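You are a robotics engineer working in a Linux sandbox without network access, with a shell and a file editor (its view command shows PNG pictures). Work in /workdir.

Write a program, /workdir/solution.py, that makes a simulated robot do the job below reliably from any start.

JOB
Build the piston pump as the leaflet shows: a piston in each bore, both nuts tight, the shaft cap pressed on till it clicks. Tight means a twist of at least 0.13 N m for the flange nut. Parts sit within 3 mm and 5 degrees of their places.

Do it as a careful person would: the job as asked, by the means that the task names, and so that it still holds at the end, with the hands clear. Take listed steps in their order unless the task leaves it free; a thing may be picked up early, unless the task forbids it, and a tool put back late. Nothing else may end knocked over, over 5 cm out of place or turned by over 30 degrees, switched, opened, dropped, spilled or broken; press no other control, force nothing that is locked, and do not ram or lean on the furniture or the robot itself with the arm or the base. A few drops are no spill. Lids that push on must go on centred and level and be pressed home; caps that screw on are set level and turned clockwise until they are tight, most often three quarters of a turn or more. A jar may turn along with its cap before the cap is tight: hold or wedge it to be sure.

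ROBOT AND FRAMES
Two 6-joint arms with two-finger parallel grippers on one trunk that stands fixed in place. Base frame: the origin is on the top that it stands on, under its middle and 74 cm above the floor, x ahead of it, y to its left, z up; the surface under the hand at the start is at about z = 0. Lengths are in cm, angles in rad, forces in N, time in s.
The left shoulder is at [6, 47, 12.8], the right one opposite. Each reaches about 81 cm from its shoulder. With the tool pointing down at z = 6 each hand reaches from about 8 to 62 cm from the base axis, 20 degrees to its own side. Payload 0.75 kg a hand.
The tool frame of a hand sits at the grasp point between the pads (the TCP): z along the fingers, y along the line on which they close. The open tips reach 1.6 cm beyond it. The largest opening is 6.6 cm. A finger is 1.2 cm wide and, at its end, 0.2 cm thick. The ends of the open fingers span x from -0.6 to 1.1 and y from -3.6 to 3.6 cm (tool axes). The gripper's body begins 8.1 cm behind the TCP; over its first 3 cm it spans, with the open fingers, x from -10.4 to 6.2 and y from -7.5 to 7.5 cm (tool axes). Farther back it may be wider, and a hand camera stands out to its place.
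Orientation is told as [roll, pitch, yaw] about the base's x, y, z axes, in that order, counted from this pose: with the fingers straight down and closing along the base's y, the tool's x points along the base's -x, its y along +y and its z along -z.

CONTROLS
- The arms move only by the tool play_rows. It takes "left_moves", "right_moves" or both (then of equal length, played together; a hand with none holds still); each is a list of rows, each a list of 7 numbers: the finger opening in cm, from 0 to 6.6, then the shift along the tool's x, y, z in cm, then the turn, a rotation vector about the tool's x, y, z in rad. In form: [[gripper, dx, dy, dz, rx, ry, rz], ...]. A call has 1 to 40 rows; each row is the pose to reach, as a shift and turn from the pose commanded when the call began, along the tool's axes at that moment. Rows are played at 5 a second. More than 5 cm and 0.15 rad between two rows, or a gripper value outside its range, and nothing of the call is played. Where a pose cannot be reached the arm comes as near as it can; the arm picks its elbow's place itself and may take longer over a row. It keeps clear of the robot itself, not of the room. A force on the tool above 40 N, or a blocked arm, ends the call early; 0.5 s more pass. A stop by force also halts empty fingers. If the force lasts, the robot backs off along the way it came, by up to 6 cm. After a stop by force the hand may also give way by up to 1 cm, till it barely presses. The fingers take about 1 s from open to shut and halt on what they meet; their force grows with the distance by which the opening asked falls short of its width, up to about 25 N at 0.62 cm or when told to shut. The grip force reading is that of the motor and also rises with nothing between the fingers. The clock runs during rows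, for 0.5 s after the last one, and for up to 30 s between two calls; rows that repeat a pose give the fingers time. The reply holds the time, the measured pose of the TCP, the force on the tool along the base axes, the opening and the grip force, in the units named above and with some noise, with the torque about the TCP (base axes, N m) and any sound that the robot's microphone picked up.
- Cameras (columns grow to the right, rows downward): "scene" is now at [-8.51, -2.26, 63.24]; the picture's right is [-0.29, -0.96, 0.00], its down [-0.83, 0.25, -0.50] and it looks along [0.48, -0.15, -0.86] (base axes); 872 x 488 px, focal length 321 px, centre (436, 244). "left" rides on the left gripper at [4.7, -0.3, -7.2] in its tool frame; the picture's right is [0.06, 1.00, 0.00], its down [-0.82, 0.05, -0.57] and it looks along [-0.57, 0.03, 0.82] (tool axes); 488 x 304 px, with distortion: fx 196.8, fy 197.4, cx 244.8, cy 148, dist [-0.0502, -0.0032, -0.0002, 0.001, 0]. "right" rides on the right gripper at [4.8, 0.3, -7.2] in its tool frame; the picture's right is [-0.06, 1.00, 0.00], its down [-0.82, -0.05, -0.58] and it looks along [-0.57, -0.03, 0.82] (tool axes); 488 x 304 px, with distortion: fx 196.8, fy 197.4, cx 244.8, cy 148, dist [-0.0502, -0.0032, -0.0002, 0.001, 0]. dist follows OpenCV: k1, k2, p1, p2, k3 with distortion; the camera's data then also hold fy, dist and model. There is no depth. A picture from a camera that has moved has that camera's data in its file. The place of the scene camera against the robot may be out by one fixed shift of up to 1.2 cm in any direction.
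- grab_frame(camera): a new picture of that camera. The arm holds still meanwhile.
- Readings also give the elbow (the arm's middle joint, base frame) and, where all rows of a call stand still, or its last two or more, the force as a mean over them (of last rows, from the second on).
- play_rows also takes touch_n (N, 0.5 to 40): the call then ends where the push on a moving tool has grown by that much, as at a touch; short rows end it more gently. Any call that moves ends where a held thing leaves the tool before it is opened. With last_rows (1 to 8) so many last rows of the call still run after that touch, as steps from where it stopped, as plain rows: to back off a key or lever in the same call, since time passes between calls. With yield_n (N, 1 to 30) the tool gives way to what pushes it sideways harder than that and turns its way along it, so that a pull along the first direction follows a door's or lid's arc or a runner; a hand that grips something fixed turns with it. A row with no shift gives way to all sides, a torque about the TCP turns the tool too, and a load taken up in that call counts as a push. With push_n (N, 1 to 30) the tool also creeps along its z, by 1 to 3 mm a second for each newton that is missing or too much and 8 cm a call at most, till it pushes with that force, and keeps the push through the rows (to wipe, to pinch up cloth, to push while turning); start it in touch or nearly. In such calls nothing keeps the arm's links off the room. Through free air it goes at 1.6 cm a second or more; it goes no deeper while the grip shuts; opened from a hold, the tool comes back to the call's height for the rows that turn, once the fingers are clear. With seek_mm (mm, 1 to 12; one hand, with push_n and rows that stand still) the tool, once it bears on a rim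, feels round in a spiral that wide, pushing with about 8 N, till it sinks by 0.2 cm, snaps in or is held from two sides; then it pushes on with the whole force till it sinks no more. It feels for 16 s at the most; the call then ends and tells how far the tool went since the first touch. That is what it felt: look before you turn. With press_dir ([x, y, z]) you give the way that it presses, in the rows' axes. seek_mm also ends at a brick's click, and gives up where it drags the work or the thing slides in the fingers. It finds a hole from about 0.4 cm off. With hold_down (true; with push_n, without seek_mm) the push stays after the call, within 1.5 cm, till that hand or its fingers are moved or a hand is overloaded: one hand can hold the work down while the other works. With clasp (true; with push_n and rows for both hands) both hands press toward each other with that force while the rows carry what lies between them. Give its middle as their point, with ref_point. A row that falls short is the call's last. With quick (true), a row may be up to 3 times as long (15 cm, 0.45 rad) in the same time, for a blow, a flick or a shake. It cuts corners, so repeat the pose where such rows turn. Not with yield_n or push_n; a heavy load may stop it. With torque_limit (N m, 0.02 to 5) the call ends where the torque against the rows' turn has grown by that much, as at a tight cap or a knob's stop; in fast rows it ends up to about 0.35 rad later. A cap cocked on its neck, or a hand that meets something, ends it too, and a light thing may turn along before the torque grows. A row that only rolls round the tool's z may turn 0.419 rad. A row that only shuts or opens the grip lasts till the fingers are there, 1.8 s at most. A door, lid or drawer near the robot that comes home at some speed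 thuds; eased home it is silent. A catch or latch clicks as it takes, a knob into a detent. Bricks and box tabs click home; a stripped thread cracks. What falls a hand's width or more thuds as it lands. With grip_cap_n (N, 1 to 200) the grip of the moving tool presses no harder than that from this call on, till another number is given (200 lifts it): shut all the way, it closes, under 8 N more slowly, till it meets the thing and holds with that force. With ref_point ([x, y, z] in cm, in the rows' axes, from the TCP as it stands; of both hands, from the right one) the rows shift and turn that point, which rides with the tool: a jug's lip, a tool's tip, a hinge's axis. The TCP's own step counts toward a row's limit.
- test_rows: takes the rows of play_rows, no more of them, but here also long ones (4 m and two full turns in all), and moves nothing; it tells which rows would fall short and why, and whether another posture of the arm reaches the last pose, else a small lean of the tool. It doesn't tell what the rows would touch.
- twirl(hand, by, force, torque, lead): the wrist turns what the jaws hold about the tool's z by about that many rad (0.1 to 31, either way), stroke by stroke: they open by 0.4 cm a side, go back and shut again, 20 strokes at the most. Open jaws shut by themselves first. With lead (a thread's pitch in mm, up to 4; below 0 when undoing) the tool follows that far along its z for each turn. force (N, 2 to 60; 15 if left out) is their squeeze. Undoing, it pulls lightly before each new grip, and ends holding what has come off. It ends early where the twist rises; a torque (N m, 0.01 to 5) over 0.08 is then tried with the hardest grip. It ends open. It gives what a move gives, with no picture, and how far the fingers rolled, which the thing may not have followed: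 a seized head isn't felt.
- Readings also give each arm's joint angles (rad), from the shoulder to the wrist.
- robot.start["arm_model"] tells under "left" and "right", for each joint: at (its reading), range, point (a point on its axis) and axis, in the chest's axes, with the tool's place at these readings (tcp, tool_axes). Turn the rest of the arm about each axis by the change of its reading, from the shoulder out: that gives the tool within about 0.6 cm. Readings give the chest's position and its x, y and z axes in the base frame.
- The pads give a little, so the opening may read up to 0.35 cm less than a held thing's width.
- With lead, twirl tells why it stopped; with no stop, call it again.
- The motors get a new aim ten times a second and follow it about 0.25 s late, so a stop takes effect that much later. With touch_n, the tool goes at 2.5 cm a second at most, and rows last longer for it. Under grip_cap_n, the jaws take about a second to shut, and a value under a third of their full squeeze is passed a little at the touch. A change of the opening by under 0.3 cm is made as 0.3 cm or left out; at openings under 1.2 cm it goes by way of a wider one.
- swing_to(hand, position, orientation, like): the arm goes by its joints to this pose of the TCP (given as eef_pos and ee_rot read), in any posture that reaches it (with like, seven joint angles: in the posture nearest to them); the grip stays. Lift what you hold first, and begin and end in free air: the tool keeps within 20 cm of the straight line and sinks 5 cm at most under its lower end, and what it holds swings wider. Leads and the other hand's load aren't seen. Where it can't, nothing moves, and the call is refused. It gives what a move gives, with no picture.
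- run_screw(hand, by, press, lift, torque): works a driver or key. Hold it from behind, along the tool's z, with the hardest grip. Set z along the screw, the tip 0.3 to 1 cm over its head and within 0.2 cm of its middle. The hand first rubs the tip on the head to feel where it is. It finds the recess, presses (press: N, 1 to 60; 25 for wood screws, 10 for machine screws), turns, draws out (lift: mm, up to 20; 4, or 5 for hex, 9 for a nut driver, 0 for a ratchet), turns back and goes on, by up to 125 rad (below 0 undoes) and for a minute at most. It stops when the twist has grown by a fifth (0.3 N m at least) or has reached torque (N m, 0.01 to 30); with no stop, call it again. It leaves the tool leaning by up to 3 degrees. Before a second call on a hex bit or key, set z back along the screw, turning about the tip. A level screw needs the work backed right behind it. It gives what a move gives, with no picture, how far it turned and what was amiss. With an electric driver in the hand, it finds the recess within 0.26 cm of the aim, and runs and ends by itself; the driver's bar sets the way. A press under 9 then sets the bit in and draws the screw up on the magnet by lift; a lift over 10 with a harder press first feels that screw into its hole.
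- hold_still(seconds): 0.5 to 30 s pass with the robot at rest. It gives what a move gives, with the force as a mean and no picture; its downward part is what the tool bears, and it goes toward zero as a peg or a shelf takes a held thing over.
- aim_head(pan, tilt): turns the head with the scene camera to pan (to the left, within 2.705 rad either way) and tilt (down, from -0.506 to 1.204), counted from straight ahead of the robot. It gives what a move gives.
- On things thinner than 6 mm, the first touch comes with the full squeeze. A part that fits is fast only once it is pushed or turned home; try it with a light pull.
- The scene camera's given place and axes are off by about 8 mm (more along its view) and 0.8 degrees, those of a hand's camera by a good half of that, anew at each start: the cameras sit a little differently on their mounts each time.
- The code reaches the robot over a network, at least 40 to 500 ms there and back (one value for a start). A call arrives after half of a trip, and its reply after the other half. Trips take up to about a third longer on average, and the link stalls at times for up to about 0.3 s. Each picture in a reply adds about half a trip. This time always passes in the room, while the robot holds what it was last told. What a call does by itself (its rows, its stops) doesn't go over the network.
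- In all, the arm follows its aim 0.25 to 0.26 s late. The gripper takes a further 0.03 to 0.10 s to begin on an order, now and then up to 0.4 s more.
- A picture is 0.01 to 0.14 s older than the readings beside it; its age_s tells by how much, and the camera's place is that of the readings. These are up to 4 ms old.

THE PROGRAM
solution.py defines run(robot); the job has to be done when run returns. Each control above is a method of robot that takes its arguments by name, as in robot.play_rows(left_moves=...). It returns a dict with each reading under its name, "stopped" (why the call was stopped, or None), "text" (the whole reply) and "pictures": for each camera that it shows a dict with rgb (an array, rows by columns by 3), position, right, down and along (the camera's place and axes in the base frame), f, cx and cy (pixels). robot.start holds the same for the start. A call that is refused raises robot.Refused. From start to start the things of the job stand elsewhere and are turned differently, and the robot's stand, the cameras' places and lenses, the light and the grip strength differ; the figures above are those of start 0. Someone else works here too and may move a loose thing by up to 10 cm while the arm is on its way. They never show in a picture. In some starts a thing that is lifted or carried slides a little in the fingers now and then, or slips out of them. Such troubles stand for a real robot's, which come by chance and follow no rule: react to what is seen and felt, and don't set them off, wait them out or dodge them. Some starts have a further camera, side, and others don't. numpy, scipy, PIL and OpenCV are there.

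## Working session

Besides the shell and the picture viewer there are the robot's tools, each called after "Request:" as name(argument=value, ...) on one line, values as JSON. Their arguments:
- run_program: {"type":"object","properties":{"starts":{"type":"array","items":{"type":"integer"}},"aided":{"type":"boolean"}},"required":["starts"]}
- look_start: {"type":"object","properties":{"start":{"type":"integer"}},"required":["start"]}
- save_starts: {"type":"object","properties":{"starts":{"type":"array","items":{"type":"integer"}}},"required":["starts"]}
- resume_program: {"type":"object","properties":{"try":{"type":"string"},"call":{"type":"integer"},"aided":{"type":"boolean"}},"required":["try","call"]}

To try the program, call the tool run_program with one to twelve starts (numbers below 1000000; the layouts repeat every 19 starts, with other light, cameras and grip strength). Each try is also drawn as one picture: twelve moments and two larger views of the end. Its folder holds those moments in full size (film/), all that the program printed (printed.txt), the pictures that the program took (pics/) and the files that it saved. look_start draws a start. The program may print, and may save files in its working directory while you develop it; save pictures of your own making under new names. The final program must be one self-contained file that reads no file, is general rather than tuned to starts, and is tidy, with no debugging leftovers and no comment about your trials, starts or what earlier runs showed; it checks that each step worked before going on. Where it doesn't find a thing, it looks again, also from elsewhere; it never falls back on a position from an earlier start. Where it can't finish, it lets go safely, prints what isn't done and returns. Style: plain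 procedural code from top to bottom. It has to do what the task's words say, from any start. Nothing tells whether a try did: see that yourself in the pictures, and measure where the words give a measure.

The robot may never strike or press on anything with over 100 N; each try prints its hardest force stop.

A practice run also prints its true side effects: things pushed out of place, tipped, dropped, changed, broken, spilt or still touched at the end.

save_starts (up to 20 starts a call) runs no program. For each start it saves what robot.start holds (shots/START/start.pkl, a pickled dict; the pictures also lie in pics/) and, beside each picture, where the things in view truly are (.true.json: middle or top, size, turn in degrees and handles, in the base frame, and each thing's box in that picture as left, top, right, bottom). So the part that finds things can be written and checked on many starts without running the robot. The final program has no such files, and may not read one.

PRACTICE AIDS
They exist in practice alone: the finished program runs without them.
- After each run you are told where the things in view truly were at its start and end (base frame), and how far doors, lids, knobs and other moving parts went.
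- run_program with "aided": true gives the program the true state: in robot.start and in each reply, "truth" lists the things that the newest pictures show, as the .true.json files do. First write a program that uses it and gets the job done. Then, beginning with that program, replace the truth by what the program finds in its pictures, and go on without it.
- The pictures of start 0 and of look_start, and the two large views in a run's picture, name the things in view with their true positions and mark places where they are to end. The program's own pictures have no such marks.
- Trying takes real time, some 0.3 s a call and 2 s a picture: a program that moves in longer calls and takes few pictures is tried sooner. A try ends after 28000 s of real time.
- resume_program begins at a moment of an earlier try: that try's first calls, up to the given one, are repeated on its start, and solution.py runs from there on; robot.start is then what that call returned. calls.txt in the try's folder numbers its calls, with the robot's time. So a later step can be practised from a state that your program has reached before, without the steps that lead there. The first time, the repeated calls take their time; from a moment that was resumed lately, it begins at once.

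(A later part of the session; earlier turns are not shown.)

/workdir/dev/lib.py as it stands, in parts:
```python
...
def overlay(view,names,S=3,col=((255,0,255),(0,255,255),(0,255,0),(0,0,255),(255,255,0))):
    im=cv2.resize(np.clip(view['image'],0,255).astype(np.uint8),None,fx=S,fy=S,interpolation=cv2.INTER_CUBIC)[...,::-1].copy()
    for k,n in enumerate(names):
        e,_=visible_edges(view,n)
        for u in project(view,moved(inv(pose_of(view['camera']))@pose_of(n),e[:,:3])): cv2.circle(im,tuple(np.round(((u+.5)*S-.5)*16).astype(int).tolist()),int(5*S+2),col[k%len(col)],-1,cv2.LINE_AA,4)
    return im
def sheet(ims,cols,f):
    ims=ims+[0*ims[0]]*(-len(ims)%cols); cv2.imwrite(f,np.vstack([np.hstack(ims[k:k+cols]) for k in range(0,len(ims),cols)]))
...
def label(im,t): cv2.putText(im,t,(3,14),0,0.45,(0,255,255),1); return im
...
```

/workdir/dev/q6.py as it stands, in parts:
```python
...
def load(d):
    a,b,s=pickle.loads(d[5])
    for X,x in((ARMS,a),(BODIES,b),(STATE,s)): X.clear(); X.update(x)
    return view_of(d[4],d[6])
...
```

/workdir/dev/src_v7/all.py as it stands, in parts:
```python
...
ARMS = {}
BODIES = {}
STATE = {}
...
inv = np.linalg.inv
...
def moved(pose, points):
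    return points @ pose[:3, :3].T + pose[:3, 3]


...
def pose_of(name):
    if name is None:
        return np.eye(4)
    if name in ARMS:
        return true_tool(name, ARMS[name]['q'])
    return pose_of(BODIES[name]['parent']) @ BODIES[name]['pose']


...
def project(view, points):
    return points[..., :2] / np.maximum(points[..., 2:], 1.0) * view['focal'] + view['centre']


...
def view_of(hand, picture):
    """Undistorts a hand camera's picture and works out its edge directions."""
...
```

```bash
cd /workdir/dev; cat src/h_special.py src/i_main.py; cat harness.py; cat lib.py
```

```text
# ---------------------------------------------------------------- pistons, nuts and cap

STROKE = TURN / 6
DROP_PER_STROKE = 0.025
TIGHT = 0.21
ROLL = np.eye(6)[5]


def easiest(choices, rise, opening, without):
    """Of several lists of tool poses, the one that is easiest for one of the hands, with that hand."""
    solids, points = obstacles(without), hull_points(opening)
    costs = [(max(awkwardness(hand, tool, rise, points, solids) for tool in tools) + 4 * lean_of(tools[0] @ POINTING_DOWN)
              + 0.5 * (hand != STATE['busy']), hand, tools) for hand in HANDS for tools in choices]
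    cost, hand, tools = min(costs, key=lambda choice: choice[0])
    if cost == np.inf:
        raise Stuck(f'the {without[0]} is out of reach')
    return hand, tools


def tops_of(names):
    return np.array([moved(pose_of(name), np.array([0, 0, part_of(name).height])) for name in names])


def check_seats(hand, seats):
    """Sees how high each of these parts stands in its seat."""
    view = look(hand)
    for name, seat in seats.items():
        if not find_on_seat(view, name, seat):
            raise Mishap(name)


def press(seats, beyond):
    """Presses one or two parts with the fingertips until they are home or this far beyond. Tells whether they are home."""
    names = list(seats)
    seat, tops = seats[names[0]], tops_of(names)
    home = seat_pose(seat)[2, 3] + part_of(names[0]).height
    middle, across = tops.mean(0), tops[-1] - tops[0]
    headings = np.arctan2(across[1], across[0]) + TURN / 4 + np.arange(0, TURN, TURN / (2 if len(names) == 2 else 16))
    opening = 2.3 if 'bearing' in seats else max(0.3, norm(across) - 0.25)
    hand, (tool, _) = easiest([[tool_pose((*middle[:2], z + 0.4), heading, tilt) @ frame(-TIP) for z in (middle[2], home)]
                               for heading in headings for tilt in TILTS], 3.2, opening, names)
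    tips = TIP + (0.4 * (lean_of(tool @ POINTING_DOWN) > 0.1), 0, 0.1)

    def over(points, height):
        pose = tool.copy()
        pose[:3, 3] = (*points.mean(0)[:2], points[:, 2].max() + height) - tool[:3, :3] @ tips
        return pose
    ARMS[hand]['opening'] = opening
    travel(hand, over(tops, 3.4))
    check_seats(hand, seats)
    if not all(is_seated(name, seats[name]) for name in names):
        return False
    use_trim(hand, 'press', kind_of(names[0]))
    dive(hand, over(tops_of(names), 1.3), tips)
    refit_round(look(hand), seat)
    line_up(hand, over(tops_of(names), 0.5), tips, 0.1)
    homes = np.array(places_of(names)) if kind_of(names[0]) == 'piston' else tops_of(names)
    homes[:, 2] = home - beyond
    left = push_down(hand, over(homes, 0), tips, 4.2) - beyond
    slide(hand, raised(pose_of(hand), tops[:, 2].max() + 3.4 - moved(pose_of(hand), tips)[2]), 1.0)
    loosen_pump()
    check_seats(hand, seats)
    return all(off_seat(name, seats[name])[2, 3] < (0.6 if left < 0.2 else 0.25) for name in names)


def press_in(seats, clicks=0):
    """Brings one or two push-fit parts into their seats and presses them home, with as many clicks as they should give."""
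    clicks += STATE['clicks']
    for _ in range(6):
        for name, seat in seats.items():
            install(name, seat)
        try:
            if press(seats, 0.6 * (STATE['clicks'] < clicks)) and STATE['clicks'] >= clicks:
                break
        except Mishap as mishap:
            recover(mishap.args[0])
    else:
        raise Stuck(f'the {name} does not go home')
    for name, seat in seats.items():
        place_body(name, seat.carrier, seat.pose, IN_PLACE * PLAY['shaft'])


def fit_pistons(numbers):
    """The loose retainer tips if one piston is pushed into it alone. So the first two are stood on opposite holes and
    pressed in together; they then hold the retainer for the others."""
    release = 4.0 if len(numbers) == 2 else 1.8
    press_in({f'piston {number + 1}': Seat('barrel', upright(*polar(BORE_CIRCLE, number * TURN / 7), 1.1), 4.3, release)
              for number in numbers})


def is_tight(hand, end):
    """Turns on in small steps until the twist stays high, or the nut's corners begin to force the jaws apart."""
    arm, twists, width = ARMS[hand], [0, 0], part_of('nut').width
    while arm['command'][5] < end + 0.3:
        reply = send(hand, [arm['command'] + 0.03 * ROLL] * 2)
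        twists.append(abs(np.dot(reply[hand + '_wrist_torque'], pose_of(hand)[:3, 2])))
        width = min(width, arm['width'])
        if min(twists[-3:]) > TIGHT or arm['width'] > width + 0.045:
            return np.mean(twists[-3:]) > 0.16
        if len(twists) > 6 and np.mean(twists[-4:]) < 0.09:
            break
    return False


def run_nut(name, hand, first, angle):
    """Screws the gripped nut down by rolling the wrist to and fro, and tells whether it got tight."""
    arm, tips = ARMS[hand], TIP * (0, 0, 1)
    lag = np.array([0, 0, -0.2])

    def stroke_start():
        q = motor_angles(hand, frame(lag) @ raised(pose_of('base') @ first, BODIES[name]['pose'][2, 3]))
        return q + (leads(hand, q)[1] + arm['trim']['angles']) * (1 - ROLL)
    start = stroke_start()
    send(hand, [start + angle * ROLL])
    for _ in range(45):
        low = BODIES[name]['pose'][2, 3] < 5.4
        angles = np.linspace(angle, STROKE, 2 + int((STROKE - angle) / (0.1 if low else 0.22)))[1:]
        reply = send(hand, [start + turned * ROLL for turned in angles], torque_limit=0.13)
        if reply['stopped'] and is_tight(hand, start[5] + STROKE):
            return True
        if reply['stopped'] or abs(arm['width'] + 0.05 - part_of(name).width) > 0.2:
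            return False
        BODIES[name]['pose'][2, 3] = max(5.2, BODIES[name]['pose'][2, 3] - DROP_PER_STROKE)
        lag = np.clip(lag + 0.4 * miss(hand, raised(pose_of('base') @ first, BODIES[name]['pose'][2, 3]), tips), -0.7, 0.7)
        end, start, angle = arm['command'], stroke_start(), 0
        send(hand, [end, start + STROKE * ROLL, start, start, start], [2.6] * 6)
    return False


def check_nut(hand, name):
    view = look(hand)
    refit_round(view, Seat('base', None, 0))
    loosen(name, (0.03, 0.03, 0.03, 0.005, 0.005, 0.25))
    if not track(view, name, (0.05, 0.05, 0.4, 0.02, 0.02, 0.2)):
        raise Mishap(name)


def tighten(name, side):
    """The fingers have room for a sixth of a turn only, facing the housing and leaning a little away from it."""
    first = tool_pose((side * STUD, 0, 0.4), np.pi * (side > 0), 0.08) @ frame(-TIP * (0, 0, 1), (0, 0, -STROKE / 2))

    def above(height, angle):
        return raised(pose_of('base') @ first, BODIES[name]['pose'][2, 3] + height) @ upright(yaw=angle)
    hand, _ = easiest([[above(0, 0), above(0, STROKE)]], 4.0, 2.6, [name])
    ARMS[hand]['opening'] = 2.8
    travel(hand, above(4.0, STROKE / 2))
    check_nut(hand, name)
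    angle = (-yaw_of(BODIES[name]['pose']) + 0.08) % STROKE - 0.08
    use_trim(hand, 'turn', name)
    dive(hand, above(1.8, angle), TIP)
    line_up(hand, above(0.05, angle), TIP, 0.12)
    set_grip(hand, 0)
    tight = run_nut(name, hand, first, angle)
    BODIES[name]['pose'] = upright(side * STUD, 0, BODIES[name]['pose'][2, 3], yaw_of(relative(hand, 'base')[0]) + STROKE / 2)
    let_go(hand, 2.8, 3.5)
    check_nut(hand, name)
    return tight and BODIES[name]['pose'][2, 3] < 5.6


def fit_nut(name, side):
    for _ in range(6):
        if not on_pump(name):
            install(name, Seat('base', upright(side * STUD, 0, 5.2), 1.8, 0.9))
        try:
            if tighten(name, side):
                return
        except Mishap as mishap:
            recover(mishap.args[0])
    raise Stuck(f'{name} does not get tight')




# ---------------------------------------------------------------- the job

def nearer_stud():
    """The side of the base whose stud is nearer to the nuts."""
    return 1 if 'nut 1' not in BODIES or relative('nut 1', 'base')[0][0, 3] > 0 else -1


def fit_nuts():
    side = nearer_stud()
    fit_nut('nut 1', side)
    fit_nut('nut 2', -side)


STEPS = [
    ('valve plate', install, 'valve plate', Seat('base', upright(z=4.0), 1.6)),
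    ('barrel', install, 'barrel', Seat('base', upright(z=4.6), 1.0)),
    ('collar', install, 'collar', Seat('barrel', upright(z=4.0), 1.0)),
    ('retainer', install, 'retainer', Seat('barrel', upright(z=4.9), 0.5)),
    *[(f'piston in bore {numbers[0] + 1}', fit_pistons, numbers) for numbers in ((0, 3), (5,), (1,), (4,), (6,), (2,))],
    ('shaft', press_in, {'shaft': Seat('barrel', upright(z=1.0), 4.4, 0.1)}),
    ('thrust plate', install, 'thrust plate', Seat('barrel', upright(z=5.85), 5.95)),
    ('bearing', press_in, {'bearing': Seat('barrel', upright(z=6.4), 5.4, 4.3)}),
    ('housing', install, 'housing', Seat('base', upright(z=4.0), 7.0)),
    ('nuts', fit_nuts),
    ('cap', press_in, {'cap': Seat('barrel', upright(z=10.25), 1.55, 0.25)}, 1),
]


def clear_hands():
    """Sets down what is still held and takes both hands away from the work."""
    for arm in ARMS.values():
        if arm['held']:
            recover(arm['held'])
    if STATE['busy']:
        park(STATE['busy'])


def run(robot):
    begin(robot)
    done = 0
    try:
        look_round()
        for _, action, *arguments in STEPS:
            action(*arguments)
            done += 1
    except (Stuck, robot.Refused) as trouble:
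        print(f'Stopped, because {trouble}. Not done:', ', '.join(step[0] for step in STEPS[done:]))
    try:
        clear_hands()
    except (Stuck, Mishap, robot.Refused) as trouble:
        print('The hands could not be cleared:', trouble)


# ---- dev harness
import pickle as _pk, time as _time, traceback as _tb, types as _ty
np.set_printoptions(precision=2,suppress=True,linewidth=220)
_LOG=[]; _OFFSET=[0]; _OUT=[]; _V=[1]; _VIEW=[]; _CK={}; _EV=[]
def _N(): return len(_LOG)-1+_OFFSET[0]
def _p(*a): _OUT.append(' '.join(str(x) for x in a))
def _ev(*a): _p('!!',*a); _EV.append('%d '%_N()+' '.join(str(x) for x in a))
def _wrap(robot):
    w=_ty.SimpleNamespace(start=robot.start,Refused=robot.Refused); _LOG.append(('start',{},robot.start))
    def mk(n):
        def f(**kw):
            _flush()
            try: r=getattr(robot,n)(**kw)
            except robot.Refused as e:
                _LOG.append((n,kw,str(e))); _ev('REFUSED',n,e); raise
            _LOG.append((n,kw,r)); STATE['reply']=r if 't' in r else STATE.get('reply')
            if r.get('stopped'): (_p if 'torque' in r['stopped'] else _ev)('STOPPED',_N(),r['stopped'][:90])
            for l in r.get('text','').split('\n'):
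                if any(k in l for k in ('ound','heard','short','could not','click')): _ev('TEXT',l[:100])
            return r
        return f
    for n in('play_rows','test_rows','grab_frame','twirl','swing_to','hold_still','aim_head'): setattr(w,n,mk(n))
    return w
def _dump(): return _pk.dumps((ARMS,BODIES,{k:v for k,v in STATE.items() if k not in('robot','views','reply')}))
def _t(): return (STATE.get('reply') or {}).get('t')
def ck(tag):
    _CK[tag]=(_N(),_dump()); _p('== checkpoint',tag,'call',_N(),'t',_t(),'cpu %.0f'%_time.process_time())
def restore(robot,blob):
    a,b,s=_pk.loads(blob); ARMS.update(a); BODIES.update(b); STATE.update(s); STATE['robot']=robot
    for k,v in dict(clicks=0,leads=[],last_seen={},stock={n for n in BODIES if BODIES[n]['parent'] in RACKS}).items(): STATE.setdefault(k,v)
    for h,a in ARMS.items():
        a.setdefault('in step',True)
        q=joints_for(h,read_tool(robot.start,h))
        if np.abs(q-a['q']).max()>0.012: _ev('DESYNC',h,q-a['q']); a['command']=a['command']+q-a['q']; a['q']=q; a['in step']=False
def _step(k,label,action):
    def w(*args):
        _p('STEP',k,label); STATE['label']=label
        try: action(*args)
        except Exception as e: _ev('FAIL',label,repr(e),[(f.name,f.lineno) for f in _tb.extract_tb(e.__traceback__) if f.name[0]!='_' and f.name not in('f','run','main','w')][-5:]); ck('fail'); raise
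        ck('s%d'%k)
    return w
STEPS[:]=[(s[0],_step(k,s[0],s[1]),*s[2:]) for k,s in enumerate(STEPS)]
def steps(first=0,last=99):
    for label,action,*args in STEPS[first:last+1]: action(*args)
whole=run
def run(robot):
    try: main(_wrap(robot)); _ev('END OK')
    except Exception as e: _ev('EXC',STATE.get('label'),repr(e),[(f.name,f.lineno) for f in _tb.extract_tb(e.__traceback__) if f.name[0]!='_' and f.name not in('f','run','main','w')][-5:])
    finally:
        _flush(); ck('end'); _pk.dump(_LOG,open('log.pkl','wb')); _pk.dump(_CK,open('ck.pkl','wb')); open('trace.txt','w').write('\n'.join(_OUT)+'\n')
        print('\n'.join(e[:230] for e in _EV[-7:]))
def _debug():
    g=globals()
    def hook(name,after=None,before=None):
        fn=g[name]
        def w(*a,**k):
            pre=before(*a,**k) if before else None
            r=fn(*a,**k)
            if after: after(r,pre,*a,**k)
            return r
        g[name]=w
    def rad(hand,goal,pt): return (about_z(bearing_from(hand,goal[:3,3])).T@-miss(hand,goal,pt)*10).round(1)
    def bf(f,p0,view,name,search=None):
        if 'pose' in f: _p('    fit %-12s %.2f/%.2f'%(name,f['merit'],f['share']),twist(inv(p0)@f['pose']))
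        if _VIEW and _VIEW[0] is view: _VIEW[2].append(name)
    hook('best_fit',bf,lambda view,name,search=None:relative(name,view['camera'])[0])
    hook('dive',lambda r,_,hand,goal,pt,*a,**k:_p('    dive',_N(),rad(hand,goal,pt),'rot',(twist(goal@inv(pose_of(hand)))[3:]*1e3).round(0),'n',ARMS[hand]['trim']['dives'],'trim',(ARMS[hand]['trim']['angles']*1e3).round(0)))
    def lk(v,_,hand): _VIEW[:]=[v,_N(),[]]; _p('  look',_N(),hand)
    hook('look',lk)
    hook('set_grip',lambda r,_,hand,o:_p('  grip',_N(),o,'-> width',r[hand+'_width'],'force',r[hand+'_grasp_force']))
    hook('travel',lambda r,_,hand,tool:_p('  travel',_N(),hand,tool[:3,3],'miss',miss(hand,tool,TIP),'t',_t()))
    hook('lower',lambda r,_,hand,goal,s:_p('    lower',_N(),pose_of(hand)[:3,3],'lag',rad(hand,goal,TIP),r[hand+'_force']))
    hook('push_down',lambda r,_,hand,goal,pt,o:_p('  pushed',_N(),'left %.2f'%r,rad(hand,goal,pt)))
    hook('take',None,lambda name,hand,grip:_p('TAKE',name,hand,'tilt %.2f'%np.arccos(-grip[2,2]),pose_of(name)[:3,3]))
    hook('put',lambda r,_,name,seat:_p('  rests',name,twist(off_seat(name,seat))),lambda name,seat:_p('PUT',name,seat.carrier,twist(seat.pose)))
    hook('check_hold',lambda r,_,name,*a:_p('  hold',r,twist(POINTING_DOWN@BODIES[name]['pose'])))
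    hook('retainer_tilt',lambda r,_,name:_p('    tilt %.3f'%r))
    hook('press',lambda r,_,*a:_p('  pressed',r),lambda seats,b:_p('PRESS',list(seats)))
    hook('find_on_seat',lambda r,_,view,name,seat:_p('  onseat',name,r,twist(off_seat(name,seat)) if r else ''))
    hook('evidence',lambda r,_,view:_p('    fit ev %.0f'%r))
    hook('look_at',None,lambda point,height,turn=0:_p('  LOOK AT',point,height,turn))
    hook('slide',lambda r,_,hand,goal,s=0:_p('    slide',_N(),pose_of(hand)[:3,3]))
    hook('check_nut',lambda r,_,hand,name:_p('  nut',twist(BODIES[name]['pose'])))
    hook('recover',None,lambda name:(_ev('MISHAP',name,[f.name for f in _tb.extract_tb(__import__('sys').exc_info()[2]) if f.name not in('w','f')][-3:],pose_of(name)[:3,3] if name in BODIES else ''),ck('mishap%d'%_N())))
    hook('look_round',lambda *a:(_p('  SURVEY',[(n,twist(pose_of(n))[[0,1,5]]) for n in (*LANDMARKS,'leaflet') if n in BODIES]),ck('survey')))
    hook('lose',None,lambda name:_p('    fit LOSE',name))
    hook('find',lambda r,_,name,*a:_ev('FOUND',name,BODIES[name]['parent'],twist(pose_of(name))))
    hook('hand_over',None,lambda name,seat:_p('HAND OVER',name))
    hook('tighten',lambda r,_,*a:_p('  TIGHT',r))
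    def sd(r,_,hand,cmds,openings=(),**o):
        import sys
        if sys._getframe(2).f_code.co_name in('run_nut','is_tight') and not len(openings): _p('    S',_N(),pose_of(hand)[:3,3],'q6 %.3f'%ARMS[hand]['q'][5],((ARMS[hand]['command']-ARMS[hand]['q'])*1000).round().astype(int),r[hand+'_wrist_torque'][2],r[hand+'_force'],r[hand+'_width'],r['t'])
    hook('send',sd)
def _flush():
    if _V and _VIEW:
        view,n,names=_VIEW; _VIEW.clear(); S=2
        im=cv2.resize(np.clip(view['image'],0,255).astype(np.uint8),None,fx=S,fy=S,interpolation=cv2.INTER_CUBIC)[...,::-1].copy()
        col=((255,0,255),(0,255,255),(0,255,0),(0,0,255),(255,255,0))
        for k,nm in enumerate(dict.fromkeys(names)):
            if nm not in BODIES: continue
            e,_=visible_edges(view,nm)
            for u in project(view,moved(inv(pose_of(view['camera']))@pose_of(nm),e[:,:3])): cv2.circle(im,tuple(np.round(((u+.5)*S-.5)*16).astype(int).tolist()),12,col[k%5],-1,cv2.LINE_AA,4)
        cv2.imwrite('o%03d.jpg'%n,im,[1,88])
_debug()
import glob,pickle,types,sys,time,json
exec(compile(''.join(open(f).read() for f in sorted(glob.glob('/workdir/dev/src/*.py'))),'src','exec'))
np.set_printoptions(precision=3,suppress=True,linewidth=220)
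def overlay(view,names,S=3,col=((255,0,255),(0,255,255),(0,255,0),(0,0,255),(255,255,0))):
    im=cv2.resize(np.clip(view['image'],0,255).astype(np.uint8),None,fx=S,fy=S,interpolation=cv2.INTER_CUBIC)[...,::-1].copy()
    for k,n in enumerate(names):
        e,_=visible_edges(view,n)
        for u in project(view,moved(inv(pose_of(view['camera']))@pose_of(n),e[:,:3])): cv2.circle(im,tuple(np.round(((u+.5)*S-.5)*16).astype(int).tolist()),int(5*S+2),col[k%len(col)],-1,cv2.LINE_AA,4)
    return im
def sheet(ims,cols,f):
    ims=ims+[0*ims[0]]*(-len(ims)%cols); cv2.imwrite(f,np.vstack([np.hstack(ims[k:k+cols]) for k in range(0,len(ims),cols)]))
def reset(start):
    ARMS.clear(); BODIES.clear(); STATE.clear(); begin(types.SimpleNamespace(start=start))
_S={}
def states(run):
    if run not in _S: _S.clear(); _S[run]=pickle.load(open('/workdir/runs/%s/states.pkl'%run,'rb'))
    return _S[run]
def st(run,n):
    hand,chain,blob,pic=states(run)[n]; a,b,s=pickle.loads(blob)
    for D,d in((ARMS,a),(BODIES,b),(STATE,s)): D.clear(); D.update(d)
    return view_of(hand,pic)
def crop(view,im,name,size=300,S=3,z=None):
    p=moved(inv(pose_of(view['camera']))@pose_of(name),np.array([0,0,part_of(name).height/2 if z is None else z])); u=(project(view,p)*S).astype(int)
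    im=cv2.copyMakeBorder(im,size,size,size,size,0); u=np.clip(u,0,np.array(im.shape[1::-1])-2*size)+size
    return im[u[1]-size//2:u[1]+size//2,u[0]-size//2:u[0]+size//2].copy()
def label(im,t): cv2.putText(im,t,(3,14),0,0.45,(0,255,255),1); return im
def sup_overlay(view,name,pose,S=6,edges=None):
    e=visible_edges(view,name)[0] if edges is None else edges
    px,nm,_=linearised(view,e,pose); off,cl=nearest_edges(view,px,nm,1.5); w=cl*np.exp(-(off/0.9)**2)
    im=cv2.resize(np.clip(view['image']*1.25,0,255).astype(np.uint8),None,fx=S,fy=S,interpolation=cv2.INTER_CUBIC)[...,::-1].copy()
    for u,x in zip(px,w): cv2.circle(im,tuple(np.round(((u+.5)*S-.5)*16).astype(int).tolist()),30,(255*(1-x),255*x,255*(1-x)),-1,cv2.LINE_AA,4)
    return im
```

```bash
cd /workdir/dev; cat pd.py; cat h2.py; ls ../runs | tail -30; ls ../runs/053_start0
```

```text
NAMES={'valve plate':'valve plate','barrel':'cylinder barrel','collar':'guide collar','retainer':'retainer plate','piston':'piston','shaft':'drive shaft','thrust plate':'thrust plate','bearing':'shaft bearing','housing':'pump housing','nut':'flange nut','cap':'cap'}
def main(robot):
    begin(robot); look_round(); D=[]; rng=np.random.default_rng(int(abs(robot.start['left_eef_pos'][0])*1000)); known=[]
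    _V.clear()
    def snap(name,tag,view):
        r=_LOG[-1][2]; T=[t for t in r.get('truth',[]) if NAMES[kind_of(name)] in t['name'] and 'holder' not in t['name']]
        D.append((name,tag,view['hand'],_dump(),r['pictures'][view['hand']],T)); return T
    try:
      for name in ['valve plate','barrel','collar','retainer','piston 1','piston 4','piston 6','thrust plate','bearing','nut 1','cap','nut 2','piston 2','shaft','housing']:
        try:
            spot=free_spots(name)[0]
            cost,hand,grip,_=plan_move(name,resting_pose(name),Seat(None,spot,0))
            if cost==np.inf: continue
            take(name,hand,grip); here=pose_of(hand)
            if rng.random()<0.7:
                share=rng.uniform(0,0.75); goal=here.copy(); goal[:2,3]+=share*(pose_of('base')[:2,3]-here[:2,3]); goal[2,3]=12.5+here[2,3]-pose_of(name)[2,3]
                travel(hand,goal)
            at=pose_of(name)[:3,3]
            lose(name); let_go(hand,OPEN,4.0)
            T=snap(name,'far',look_at(at*(1,1,0),22))
            T+=snap(name,'far',look_at(at*(1,1,0)+(9,0,0),22))
            T=[t for t in T if not is_near(np.array(t['centre']),[pose_of(n)[:3,3] for n in BODIES if kind_of(n)==kind_of(name)]+[k[1] for k in known if k[0]==kind_of(name)],1.3)]
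            if not T: _ev('UNSEEN',name,at); continue
            t=min(T,key=lambda t:norm(np.array(t['centre'])[:2]-at[:2])); c=np.array(t['centre']); known.append((kind_of(name),c))
            _OUT.append('DROP %s from %s to %s tilt %s'%(name,at,c,t['tilt']))
            for turn in (0,0.8): snap(name,'near',look_at(c,11,turn))
            for k in range(1,5): D[-k]=D[-k][:5]+(t,)
        except Mishap as m: recover(m.args[0])
    finally: _pk.dump(D,open('drops.pkl','wb'))
from lib import *
import lib
ims=[]
for n in (348,354,356):
    v=st('052_start29',n); survey(v); name='piston 7'
    if name in BODIES: drop_body(name)
    G=fallen_guesses(v,name,LYING['piston'][0]); im=overlay(v,[],S=1); cam=inv(pose_of(v['camera']))
    for k,g in enumerate(G[::2]):
        u=project(v,moved(cam@g,np.array([[0,0,0],[0,0,4.7]]))).astype(int); cv2.line(im,tuple(u[0].tolist()),tuple(u[1].tolist()),(0,255,255),1); cv2.putText(im,str(k),tuple(u[1].tolist()),0,0.35,(0,0,255),1)
    best=None
    for yaw in np.arange(0,TURN,0.2):
        enter_fallen(name,upright(14.4,6,0,yaw)@LYING['piston'][0]); f=best_fit(v,name)
        if 'pose' in f and (best is None or f['merit']>best[0]['merit']): best=f,yaw
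        drop_body(name)
    if best:
        f,yaw=best; ev0=evidence(v); enter_fallen(name,upright(14.4,6,0,yaw)@LYING['piston'][0]); print(n,yaw,f['merit'],f['count'],evidence_with(v,name,f)-ev0)
        big=crop(v,sup_overlay(v,name,f['pose']),name,336,6)
    else: big=np.zeros((336,336,3),np.uint8)
    fl=cv2.cvtColor((np.clip(norm(v['fields'][0],axis=2),0,1)*255).astype(np.uint8),cv2.COLOR_GRAY2BGR)
    ims.append(np.hstack([im,fl,big]))
sheet(ims,1,'/tmp/a.png')
049_start0
050_start0
050_start1
050_start10
050_start2
050_start3
050_start4
050_start5
050_start7
050_start8
050_start9
051_start11
051_start12
051_start13
051_start14
051_start15
051_start16
051_start17
051_start18
051_start21
051_start23
051_start29
051_start6
052_start13
052_start16
052_start29
052_start6
053_start0
053_start15
053_start9
calls.txt
ck.pkl
drops.pkl
film
film.png
log.pkl
o006.jpg
o008.jpg
o010.jpg
o012.jpg
o014.jpg
o016.jpg
o019.jpg
o021.jpg
o023.jpg
o025.jpg
o027.jpg
o029.jpg
pics
printed.txt
solution.py
trace.txt
```

```bash
cd /workdir/dev; cat > dl.py <<'E'
exec(open('lib.py').read())
DROPS=[]
for s in (0,9,15):
    for d in pickle.load(open('/workdir/runs/053_start%d/drops.pkl'%s,'rb')): DROPS.append((s,*d))
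def load_drop(k):
    s,name,how,hand,blob,pic,truth=DROPS[k]; a,b,c=pickle.loads(blob)
    for D,d in((ARMS,a),(BODIES,b),(STATE,c)): D.clear(); D.update(d)
    return name,view_of(hand,pic),truth
E
cat > d1.py <<'E'
exec(open('dl.py').read())
for k,d in enumerate(DROPS):
    print(k,d[0],d[1],d[2],d[3],{a:b for a,b in d[6].items() if a in('centre','yaw','tilt')} if isinstance(d[6],dict) else 'UNSEEN')
E
python3 d1.py
```

```text
0 0 valve plate far left {'centre': [40.1, 28.8, 1.5], 'yaw': -95.0, 'tilt': 0}
1 0 valve plate far left {'centre': [40.1, 28.8, 1.5], 'yaw': -95.0, 'tilt': 0}
2 0 valve plate near left {'centre': [40.1, 28.8, 1.5], 'yaw': -95.0, 'tilt': 0}
3 0 valve plate near left {'centre': [40.1, 28.8, 1.5], 'yaw': -95.0, 'tilt': 0}
4 0 collar far right {'centre': [19.5, -20.8, 1.9], 'yaw': -94.0, 'tilt': 0}
5 0 collar far right {'centre': [19.5, -20.8, 1.9], 'yaw': -94.0, 'tilt': 0}
6 0 collar near right {'centre': [19.5, -20.8, 1.9], 'yaw': -94.0, 'tilt': 0}
7 0 collar near right {'centre': [19.5, -20.8, 1.9], 'yaw': -94.0, 'tilt': 0}
8 0 piston 1 far left {'centre': [8.5, 32.8, 0.7], 'yaw': 128.0, 'tilt': 87}
9 0 piston 1 far left {'centre': [8.5, 32.8, 0.7], 'yaw': 128.0, 'tilt': 87}
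10 0 piston 1 near left {'centre': [8.5, 32.8, 0.7], 'yaw': 128.0, 'tilt': 87}
11 0 piston 1 near left {'centre': [8.5, 32.8, 0.7], 'yaw': 128.0, 'tilt': 87}
12 0 piston 4 far left {'centre': [8.9, 10.7, 0.7], 'yaw': -40.0, 'tilt': 87}
13 0 piston 4 far left {'centre': [8.9, 10.7, 0.7], 'yaw': -40.0, 'tilt': 87}
14 0 piston 4 near left {'centre': [8.9, 10.7, 0.7], 'yaw': -40.0, 'tilt': 87}
15 0 piston 4 near left {'centre': [8.9, 10.7, 0.7], 'yaw': -40.0, 'tilt': 87}
16 0 piston 6 far left {'centre': [16.4, 3.7, 0.7], 'yaw': 173.0, 'tilt': 87}
17 0 piston 6 far left {'centre': [16.4, 3.7, 0.7], 'yaw': 173.0, 'tilt': 87}
18 0 piston 6 near left {'centre': [16.4, 3.7, 0.7], 'yaw': 173.0, 'tilt': 87}
19 0 piston 6 near left {'centre': [16.4, 3.7, 0.7], 'yaw': 173.0, 'tilt': 87}
20 0 bearing far right {'centre': [20.8, -10.7, 1.8], 'yaw': -101.0, 'tilt': 0}
21 0 bearing far right {'centre': [20.8, -10.7, 1.8], 'yaw': -101.0, 'tilt': 0}
22 0 bearing near right {'centre': [20.8, -10.7, 1.8], 'yaw': -101.0, 'tilt': 0}
23 0 bearing near right {'centre': [20.8, -10.7, 1.8], 'yaw': -101.0, 'tilt': 0}
24 0 nut 1 far right {'centre': [9.9, -16.3, 1.0], 'yaw': 30.0, 'tilt': 102}
25 0 nut 1 far right {'centre': [9.9, -16.3, 1.0], 'yaw': 30.0, 'tilt': 102}
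26 0 nut 1 near right {'centre': [9.9, -16.3, 1.0], 'yaw': 30.0, 'tilt': 102}
27 0 nut 1 near right {'centre': [9.9, -16.3, 1.0], 'yaw': 30.0, 'tilt': 102}
28 0 cap far right UNSEEN
29 0 cap far right UNSEEN
30 0 nut 2 far right UNSEEN
31 0 nut 2 far right UNSEEN
32 0 piston 2 far left {'centre': [8.7, 21.8, 1.9], 'yaw': 73.0, 'tilt': 86}
33 0 piston 2 far left {'centre': [8.7, 21.8, 1.9], 'yaw': 73.0, 'tilt': 86}
34 0 piston 2 near left {'centre': [8.7, 21.8, 1.9], 'yaw': 73.0, 'tilt': 86}
35 0 piston 2 near left {'centre': [8.7, 21.8, 1.9], 'yaw': 73.0, 'tilt': 86}
36 0 shaft far right {'centre': [17.1, -15.3, 0.8], 'yaw': -107.0, 'tilt': 90}
37 0 shaft far right {'centre': [17.1, -15.3, 0.8], 'yaw': -107.0, 'tilt': 90}
38 0 shaft near right {'centre': [17.1, -15.3, 0.8], 'yaw': -107.0, 'tilt': 90}
39 0 shaft near right {'centre': [17.1, -15.3, 0.8], 'yaw': -107.0, 'tilt': 90}
40 0 housing far right {'centre': [32.0, -31.8, 4.9], 'yaw': -103.0, 'tilt': 0}
41 0 housing far right {'centre': [32.0, -31.8, 4.9], 'yaw': -103.0, 'tilt': 0}
42 0 housing near right {'centre': [32.0, -31.8, 4.9], 'yaw': -103.0, 'tilt': 0}
43 0 housing near right {'centre': [32.0, -31.8, 4.9], 'yaw': -103.0, 'tilt': 0}
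44 9 barrel far right {'centre': [10.9, -12.3, 2.5], 'yaw': -93.0, 'tilt': 0}
45 9 barrel far right {'centre': [10.9, -12.3, 2.5], 'yaw': -93.0, 'tilt': 0}
46 9 barrel near right {'centre': [10.9, -12.3, 2.5], 'yaw': -93.0, 'tilt': 0}
47 9 barrel near right {'centre': [10.9, -12.3, 2.5], 'yaw': -93.0, 'tilt': 0}
48 9 collar far right {'centre': [11.9, -20.9, 1.9], 'yaw': -52.0, 'tilt': 0}
49 9 collar far right {'centre': [11.9, -20.9, 1.9], 'yaw': -52.0, 'tilt': 0}
50 9 collar near right {'centre': [11.9, -20.9, 1.9], 'yaw': -52.0, 'tilt': 0}
51 9 collar near right {'centre': [11.9, -20.9, 1.9], 'yaw': -52.0, 'tilt': 0}
52 9 piston 1 far left {'centre': [13.8, 24.6, 0.7], 'yaw': 36.0, 'tilt': 87}
53 9 piston 1 far left {'centre': [13.8, 24.6, 0.7], 'yaw': 36.0, 'tilt': 87}
54 9 piston 1 near left {'centre': [13.8, 24.6, 0.7], 'yaw': 36.0, 'tilt': 87}
55 9 piston 1 near left {'centre': [13.8, 24.6, 0.7], 'yaw': 36.0, 'tilt': 87}
56 9 piston 4 far right {'centre': [17.5, 9.5, 0.7], 'yaw': -93.0, 'tilt': 87}
57 9 piston 4 far right {'centre': [17.5, 9.5, 0.7], 'yaw': -93.0, 'tilt': 87}
58 9 piston 4 near right {'centre': [17.5, 9.5, 0.7], 'yaw': -93.0, 'tilt': 87}
59 9 piston 4 near left {'centre': [17.5, 9.5, 0.7], 'yaw': -93.0, 'tilt': 87}
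60 9 piston 6 far left {'centre': [24.4, 17.3, 3.6], 'yaw': -11.0, 'tilt': 87}
61 9 piston 6 far left {'centre': [24.4, 17.3, 3.6], 'yaw': -11.0, 'tilt': 87}
62 9 piston 6 near left {'centre': [24.4, 17.3, 3.6], 'yaw': -11.0, 'tilt': 87}
63 9 piston 6 near left {'centre': [24.4, 17.3, 3.6], 'yaw': -11.0, 'tilt': 87}
64 9 bearing far right UNSEEN
65 9 bearing far right UNSEEN
66 9 nut 1 far right UNSEEN
67 9 nut 1 far right UNSEEN
68 9 cap far right UNSEEN
69 9 cap far right UNSEEN
70 9 nut 2 far right UNSEEN
71 9 nut 2 far right UNSEEN
72 9 piston 2 far right UNSEEN
73 9 piston 2 far left UNSEEN
74 9 shaft far right UNSEEN
75 9 shaft far right UNSEEN
76 9 housing far right UNSEEN
77 9 housing far right UNSEEN
78 15 valve plate far left {'centre': [41.6, 29.1, 2.7], 'yaw': -96.0, 'tilt': 0}
79 15 valve plate far left {'centre': [41.6, 29.1, 2.7], 'yaw': -96.0, 'tilt': 0}
80 15 valve plate near left {'centre': [41.6, 29.1, 2.7], 'yaw': -96.0, 'tilt': 0}
81 15 valve plate near left {'centre': [41.6, 29.1, 2.7], 'yaw': -96.0, 'tilt': 0}
82 15 barrel far right {'centre': [15.0, -21.0, 2.5], 'yaw': -66.0, 'tilt': 0}
83 15 barrel far right {'centre': [15.0, -21.0, 2.5], 'yaw': -66.0, 'tilt': 0}
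84 15 barrel near right {'centre': [15.0, -21.0, 2.5], 'yaw': -66.0, 'tilt': 0}
85 15 barrel near right {'centre': [15.0, -21.0, 2.5], 'yaw': -66.0, 'tilt': 0}
86 15 collar far right {'centre': [27.6, -27.6, 1.3], 'yaw': -93.0, 'tilt': 29}
87 15 collar far right {'centre': [27.6, -27.6, 1.3], 'yaw': -93.0, 'tilt': 29}
88 15 collar near right {'centre': [27.6, -27.6, 1.3], 'yaw': -93.0, 'tilt': 29}
89 15 collar near right {'centre': [27.6, -27.6, 1.3], 'yaw': -93.0, 'tilt': 29}
90 15 piston 1 far left {'centre': [11.6, 23.7, 0.7], 'yaw': -110.0, 'tilt': 87}
91 15 piston 1 far left {'centre': [11.6, 23.7, 0.7], 'yaw': -110.0, 'tilt': 87}
92 15 piston 1 near left {'centre': [11.6, 23.7, 0.7], 'yaw': -110.0, 'tilt': 87}
93 15 piston 1 near left {'centre': [11.6, 23.7, 0.7], 'yaw': -110.0, 'tilt': 87}
94 15 piston 4 far right {'centre': [12.3, -7.0, 0.7], 'yaw': 148.0, 'tilt': 87}
95 15 piston 4 far right {'centre': [12.3, -7.0, 0.7], 'yaw': 148.0, 'tilt': 87}
96 15 piston 4 near right {'centre': [12.3, -7.0, 0.7], 'yaw': 148.0, 'tilt': 87}
97 15 piston 4 near right {'centre': [12.3, -7.0, 0.7], 'yaw': 148.0, 'tilt': 87}
98 15 piston 6 far left {'centre': [31.5, 10.5, 0.7], 'yaw': 3.0, 'tilt': 87}
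99 15 piston 6 far left {'centre': [31.5, 10.5, 0.7], 'yaw': 3.0, 'tilt': 87}
100 15 piston 6 near left {'centre': [31.5, 10.5, 0.7], 'yaw': 3.0, 'tilt': 87}
101 15 piston 6 near left {'centre': [31.5, 10.5, 0.7], 'yaw': 3.0, 'tilt': 87}
102 15 bearing far right {'centre': [25.6, -19.7, 0.6], 'yaw': -95.0, 'tilt': 0}
103 15 bearing far right {'centre': [25.6, -19.7, 0.6], 'yaw': -95.0, 'tilt': 0}
104 15 bearing near right {'centre': [25.6, -19.7, 0.6], 'yaw': -95.0, 'tilt': 0}
105 15 bearing near right {'centre': [25.6, -19.7, 0.6], 'yaw': -95.0, 'tilt': 0}
106 15 nut 1 far right {'centre': [22.8, -24.1, 0.7], 'yaw': -91.0, 'tilt': 0}
107 15 nut 1 far right {'centre': [22.8, -24.1, 0.7], 'yaw': -91.0, 'tilt': 0}
108 15 nut 1 near right {'centre': [22.8, -24.1, 0.7], 'yaw': -91.0, 'tilt': 0}
109 15 nut 1 near right {'centre': [22.8, -24.1, 0.7], 'yaw': -91.0, 'tilt': 0}
110 15 nut 2 far right {'centre': [20.6, -35.9, 1.9], 'yaw': -100.0, 'tilt': 0}
111 15 nut 2 far right {'centre': [20.6, -35.9, 1.9], 'yaw': -100.0, 'tilt': 0}
112 15 nut 2 near right {'centre': [20.6, -35.9, 1.9], 'yaw': -100.0, 'tilt': 0}
113 15 nut 2 near right {'centre': [20.6, -35.9, 1.9], 'yaw': -100.0, 'tilt': 0}
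114 15 piston 2 far left {'centre': [19.1, 7.1, 1.2], 'yaw': -136.0, 'tilt': 71}
115 15 piston 2 far left {'centre': [19.1, 7.1, 1.2], 'yaw': -136.0, 'tilt': 71}
116 15 piston 2 near left {'centre': [19.1, 7.1, 1.2], 'yaw': -136.0, 'tilt': 71}
117 15 piston 2 near left {'centre': [19.1, 7.1, 1.2], 'yaw': -136.0, 'tilt': 71}
118 15 shaft far right {'centre': [25.7, -37.1, 6.6], 'yaw': -91.0, 'tilt': 0}
119 15 shaft far right {'centre': [25.7, -37.1, 6.6], 'yaw': -91.0, 'tilt': 0}
120 15 shaft near right {'centre': [25.7, -37.1, 6.6], 'yaw': -91.0, 'tilt': 0}
121 15 shaft near right {'centre': [25.7, -37.1, 6.6], 'yaw': -91.0, 'tilt': 0}
122 15 housing far right {'centre': [36.3, -14.3, 5.6], 'yaw': -86.0, 'tilt': 12}
123 15 housing far right {'centre': [36.3, -14.3, 5.6], 'yaw': -86.0, 'tilt': 12}
124 15 housing near right {'centre': [36.3, -14.3, 5.6], 'yaw': -86.0, 'tilt': 12}
125 15 housing near right {'centre': [36.3, -14.3, 5.6], 'yaw': -86.0, 'tilt': 12}
```

```bash
cd /workdir/dev; cat > d2.py <<'E'
exec(open('dl.py').read())
ims=[]
for k in (0,8,24,32,48,60,78,86,114):
    name,v,t=load_drop(k); im=overlay(v,[],S=1)
    u=project(v,moved(inv(pose_of(v['camera'])),np.array(t['centre']))).astype(int); cv2.circle(im,tuple(u.tolist()),28,(0,255,255),1)
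    ims.append(label(im,'%d %s'%(k,name)))
sheet(ims,3,'/tmp/a.png')
E
python3 d2.py
```

```text
(no output)
```

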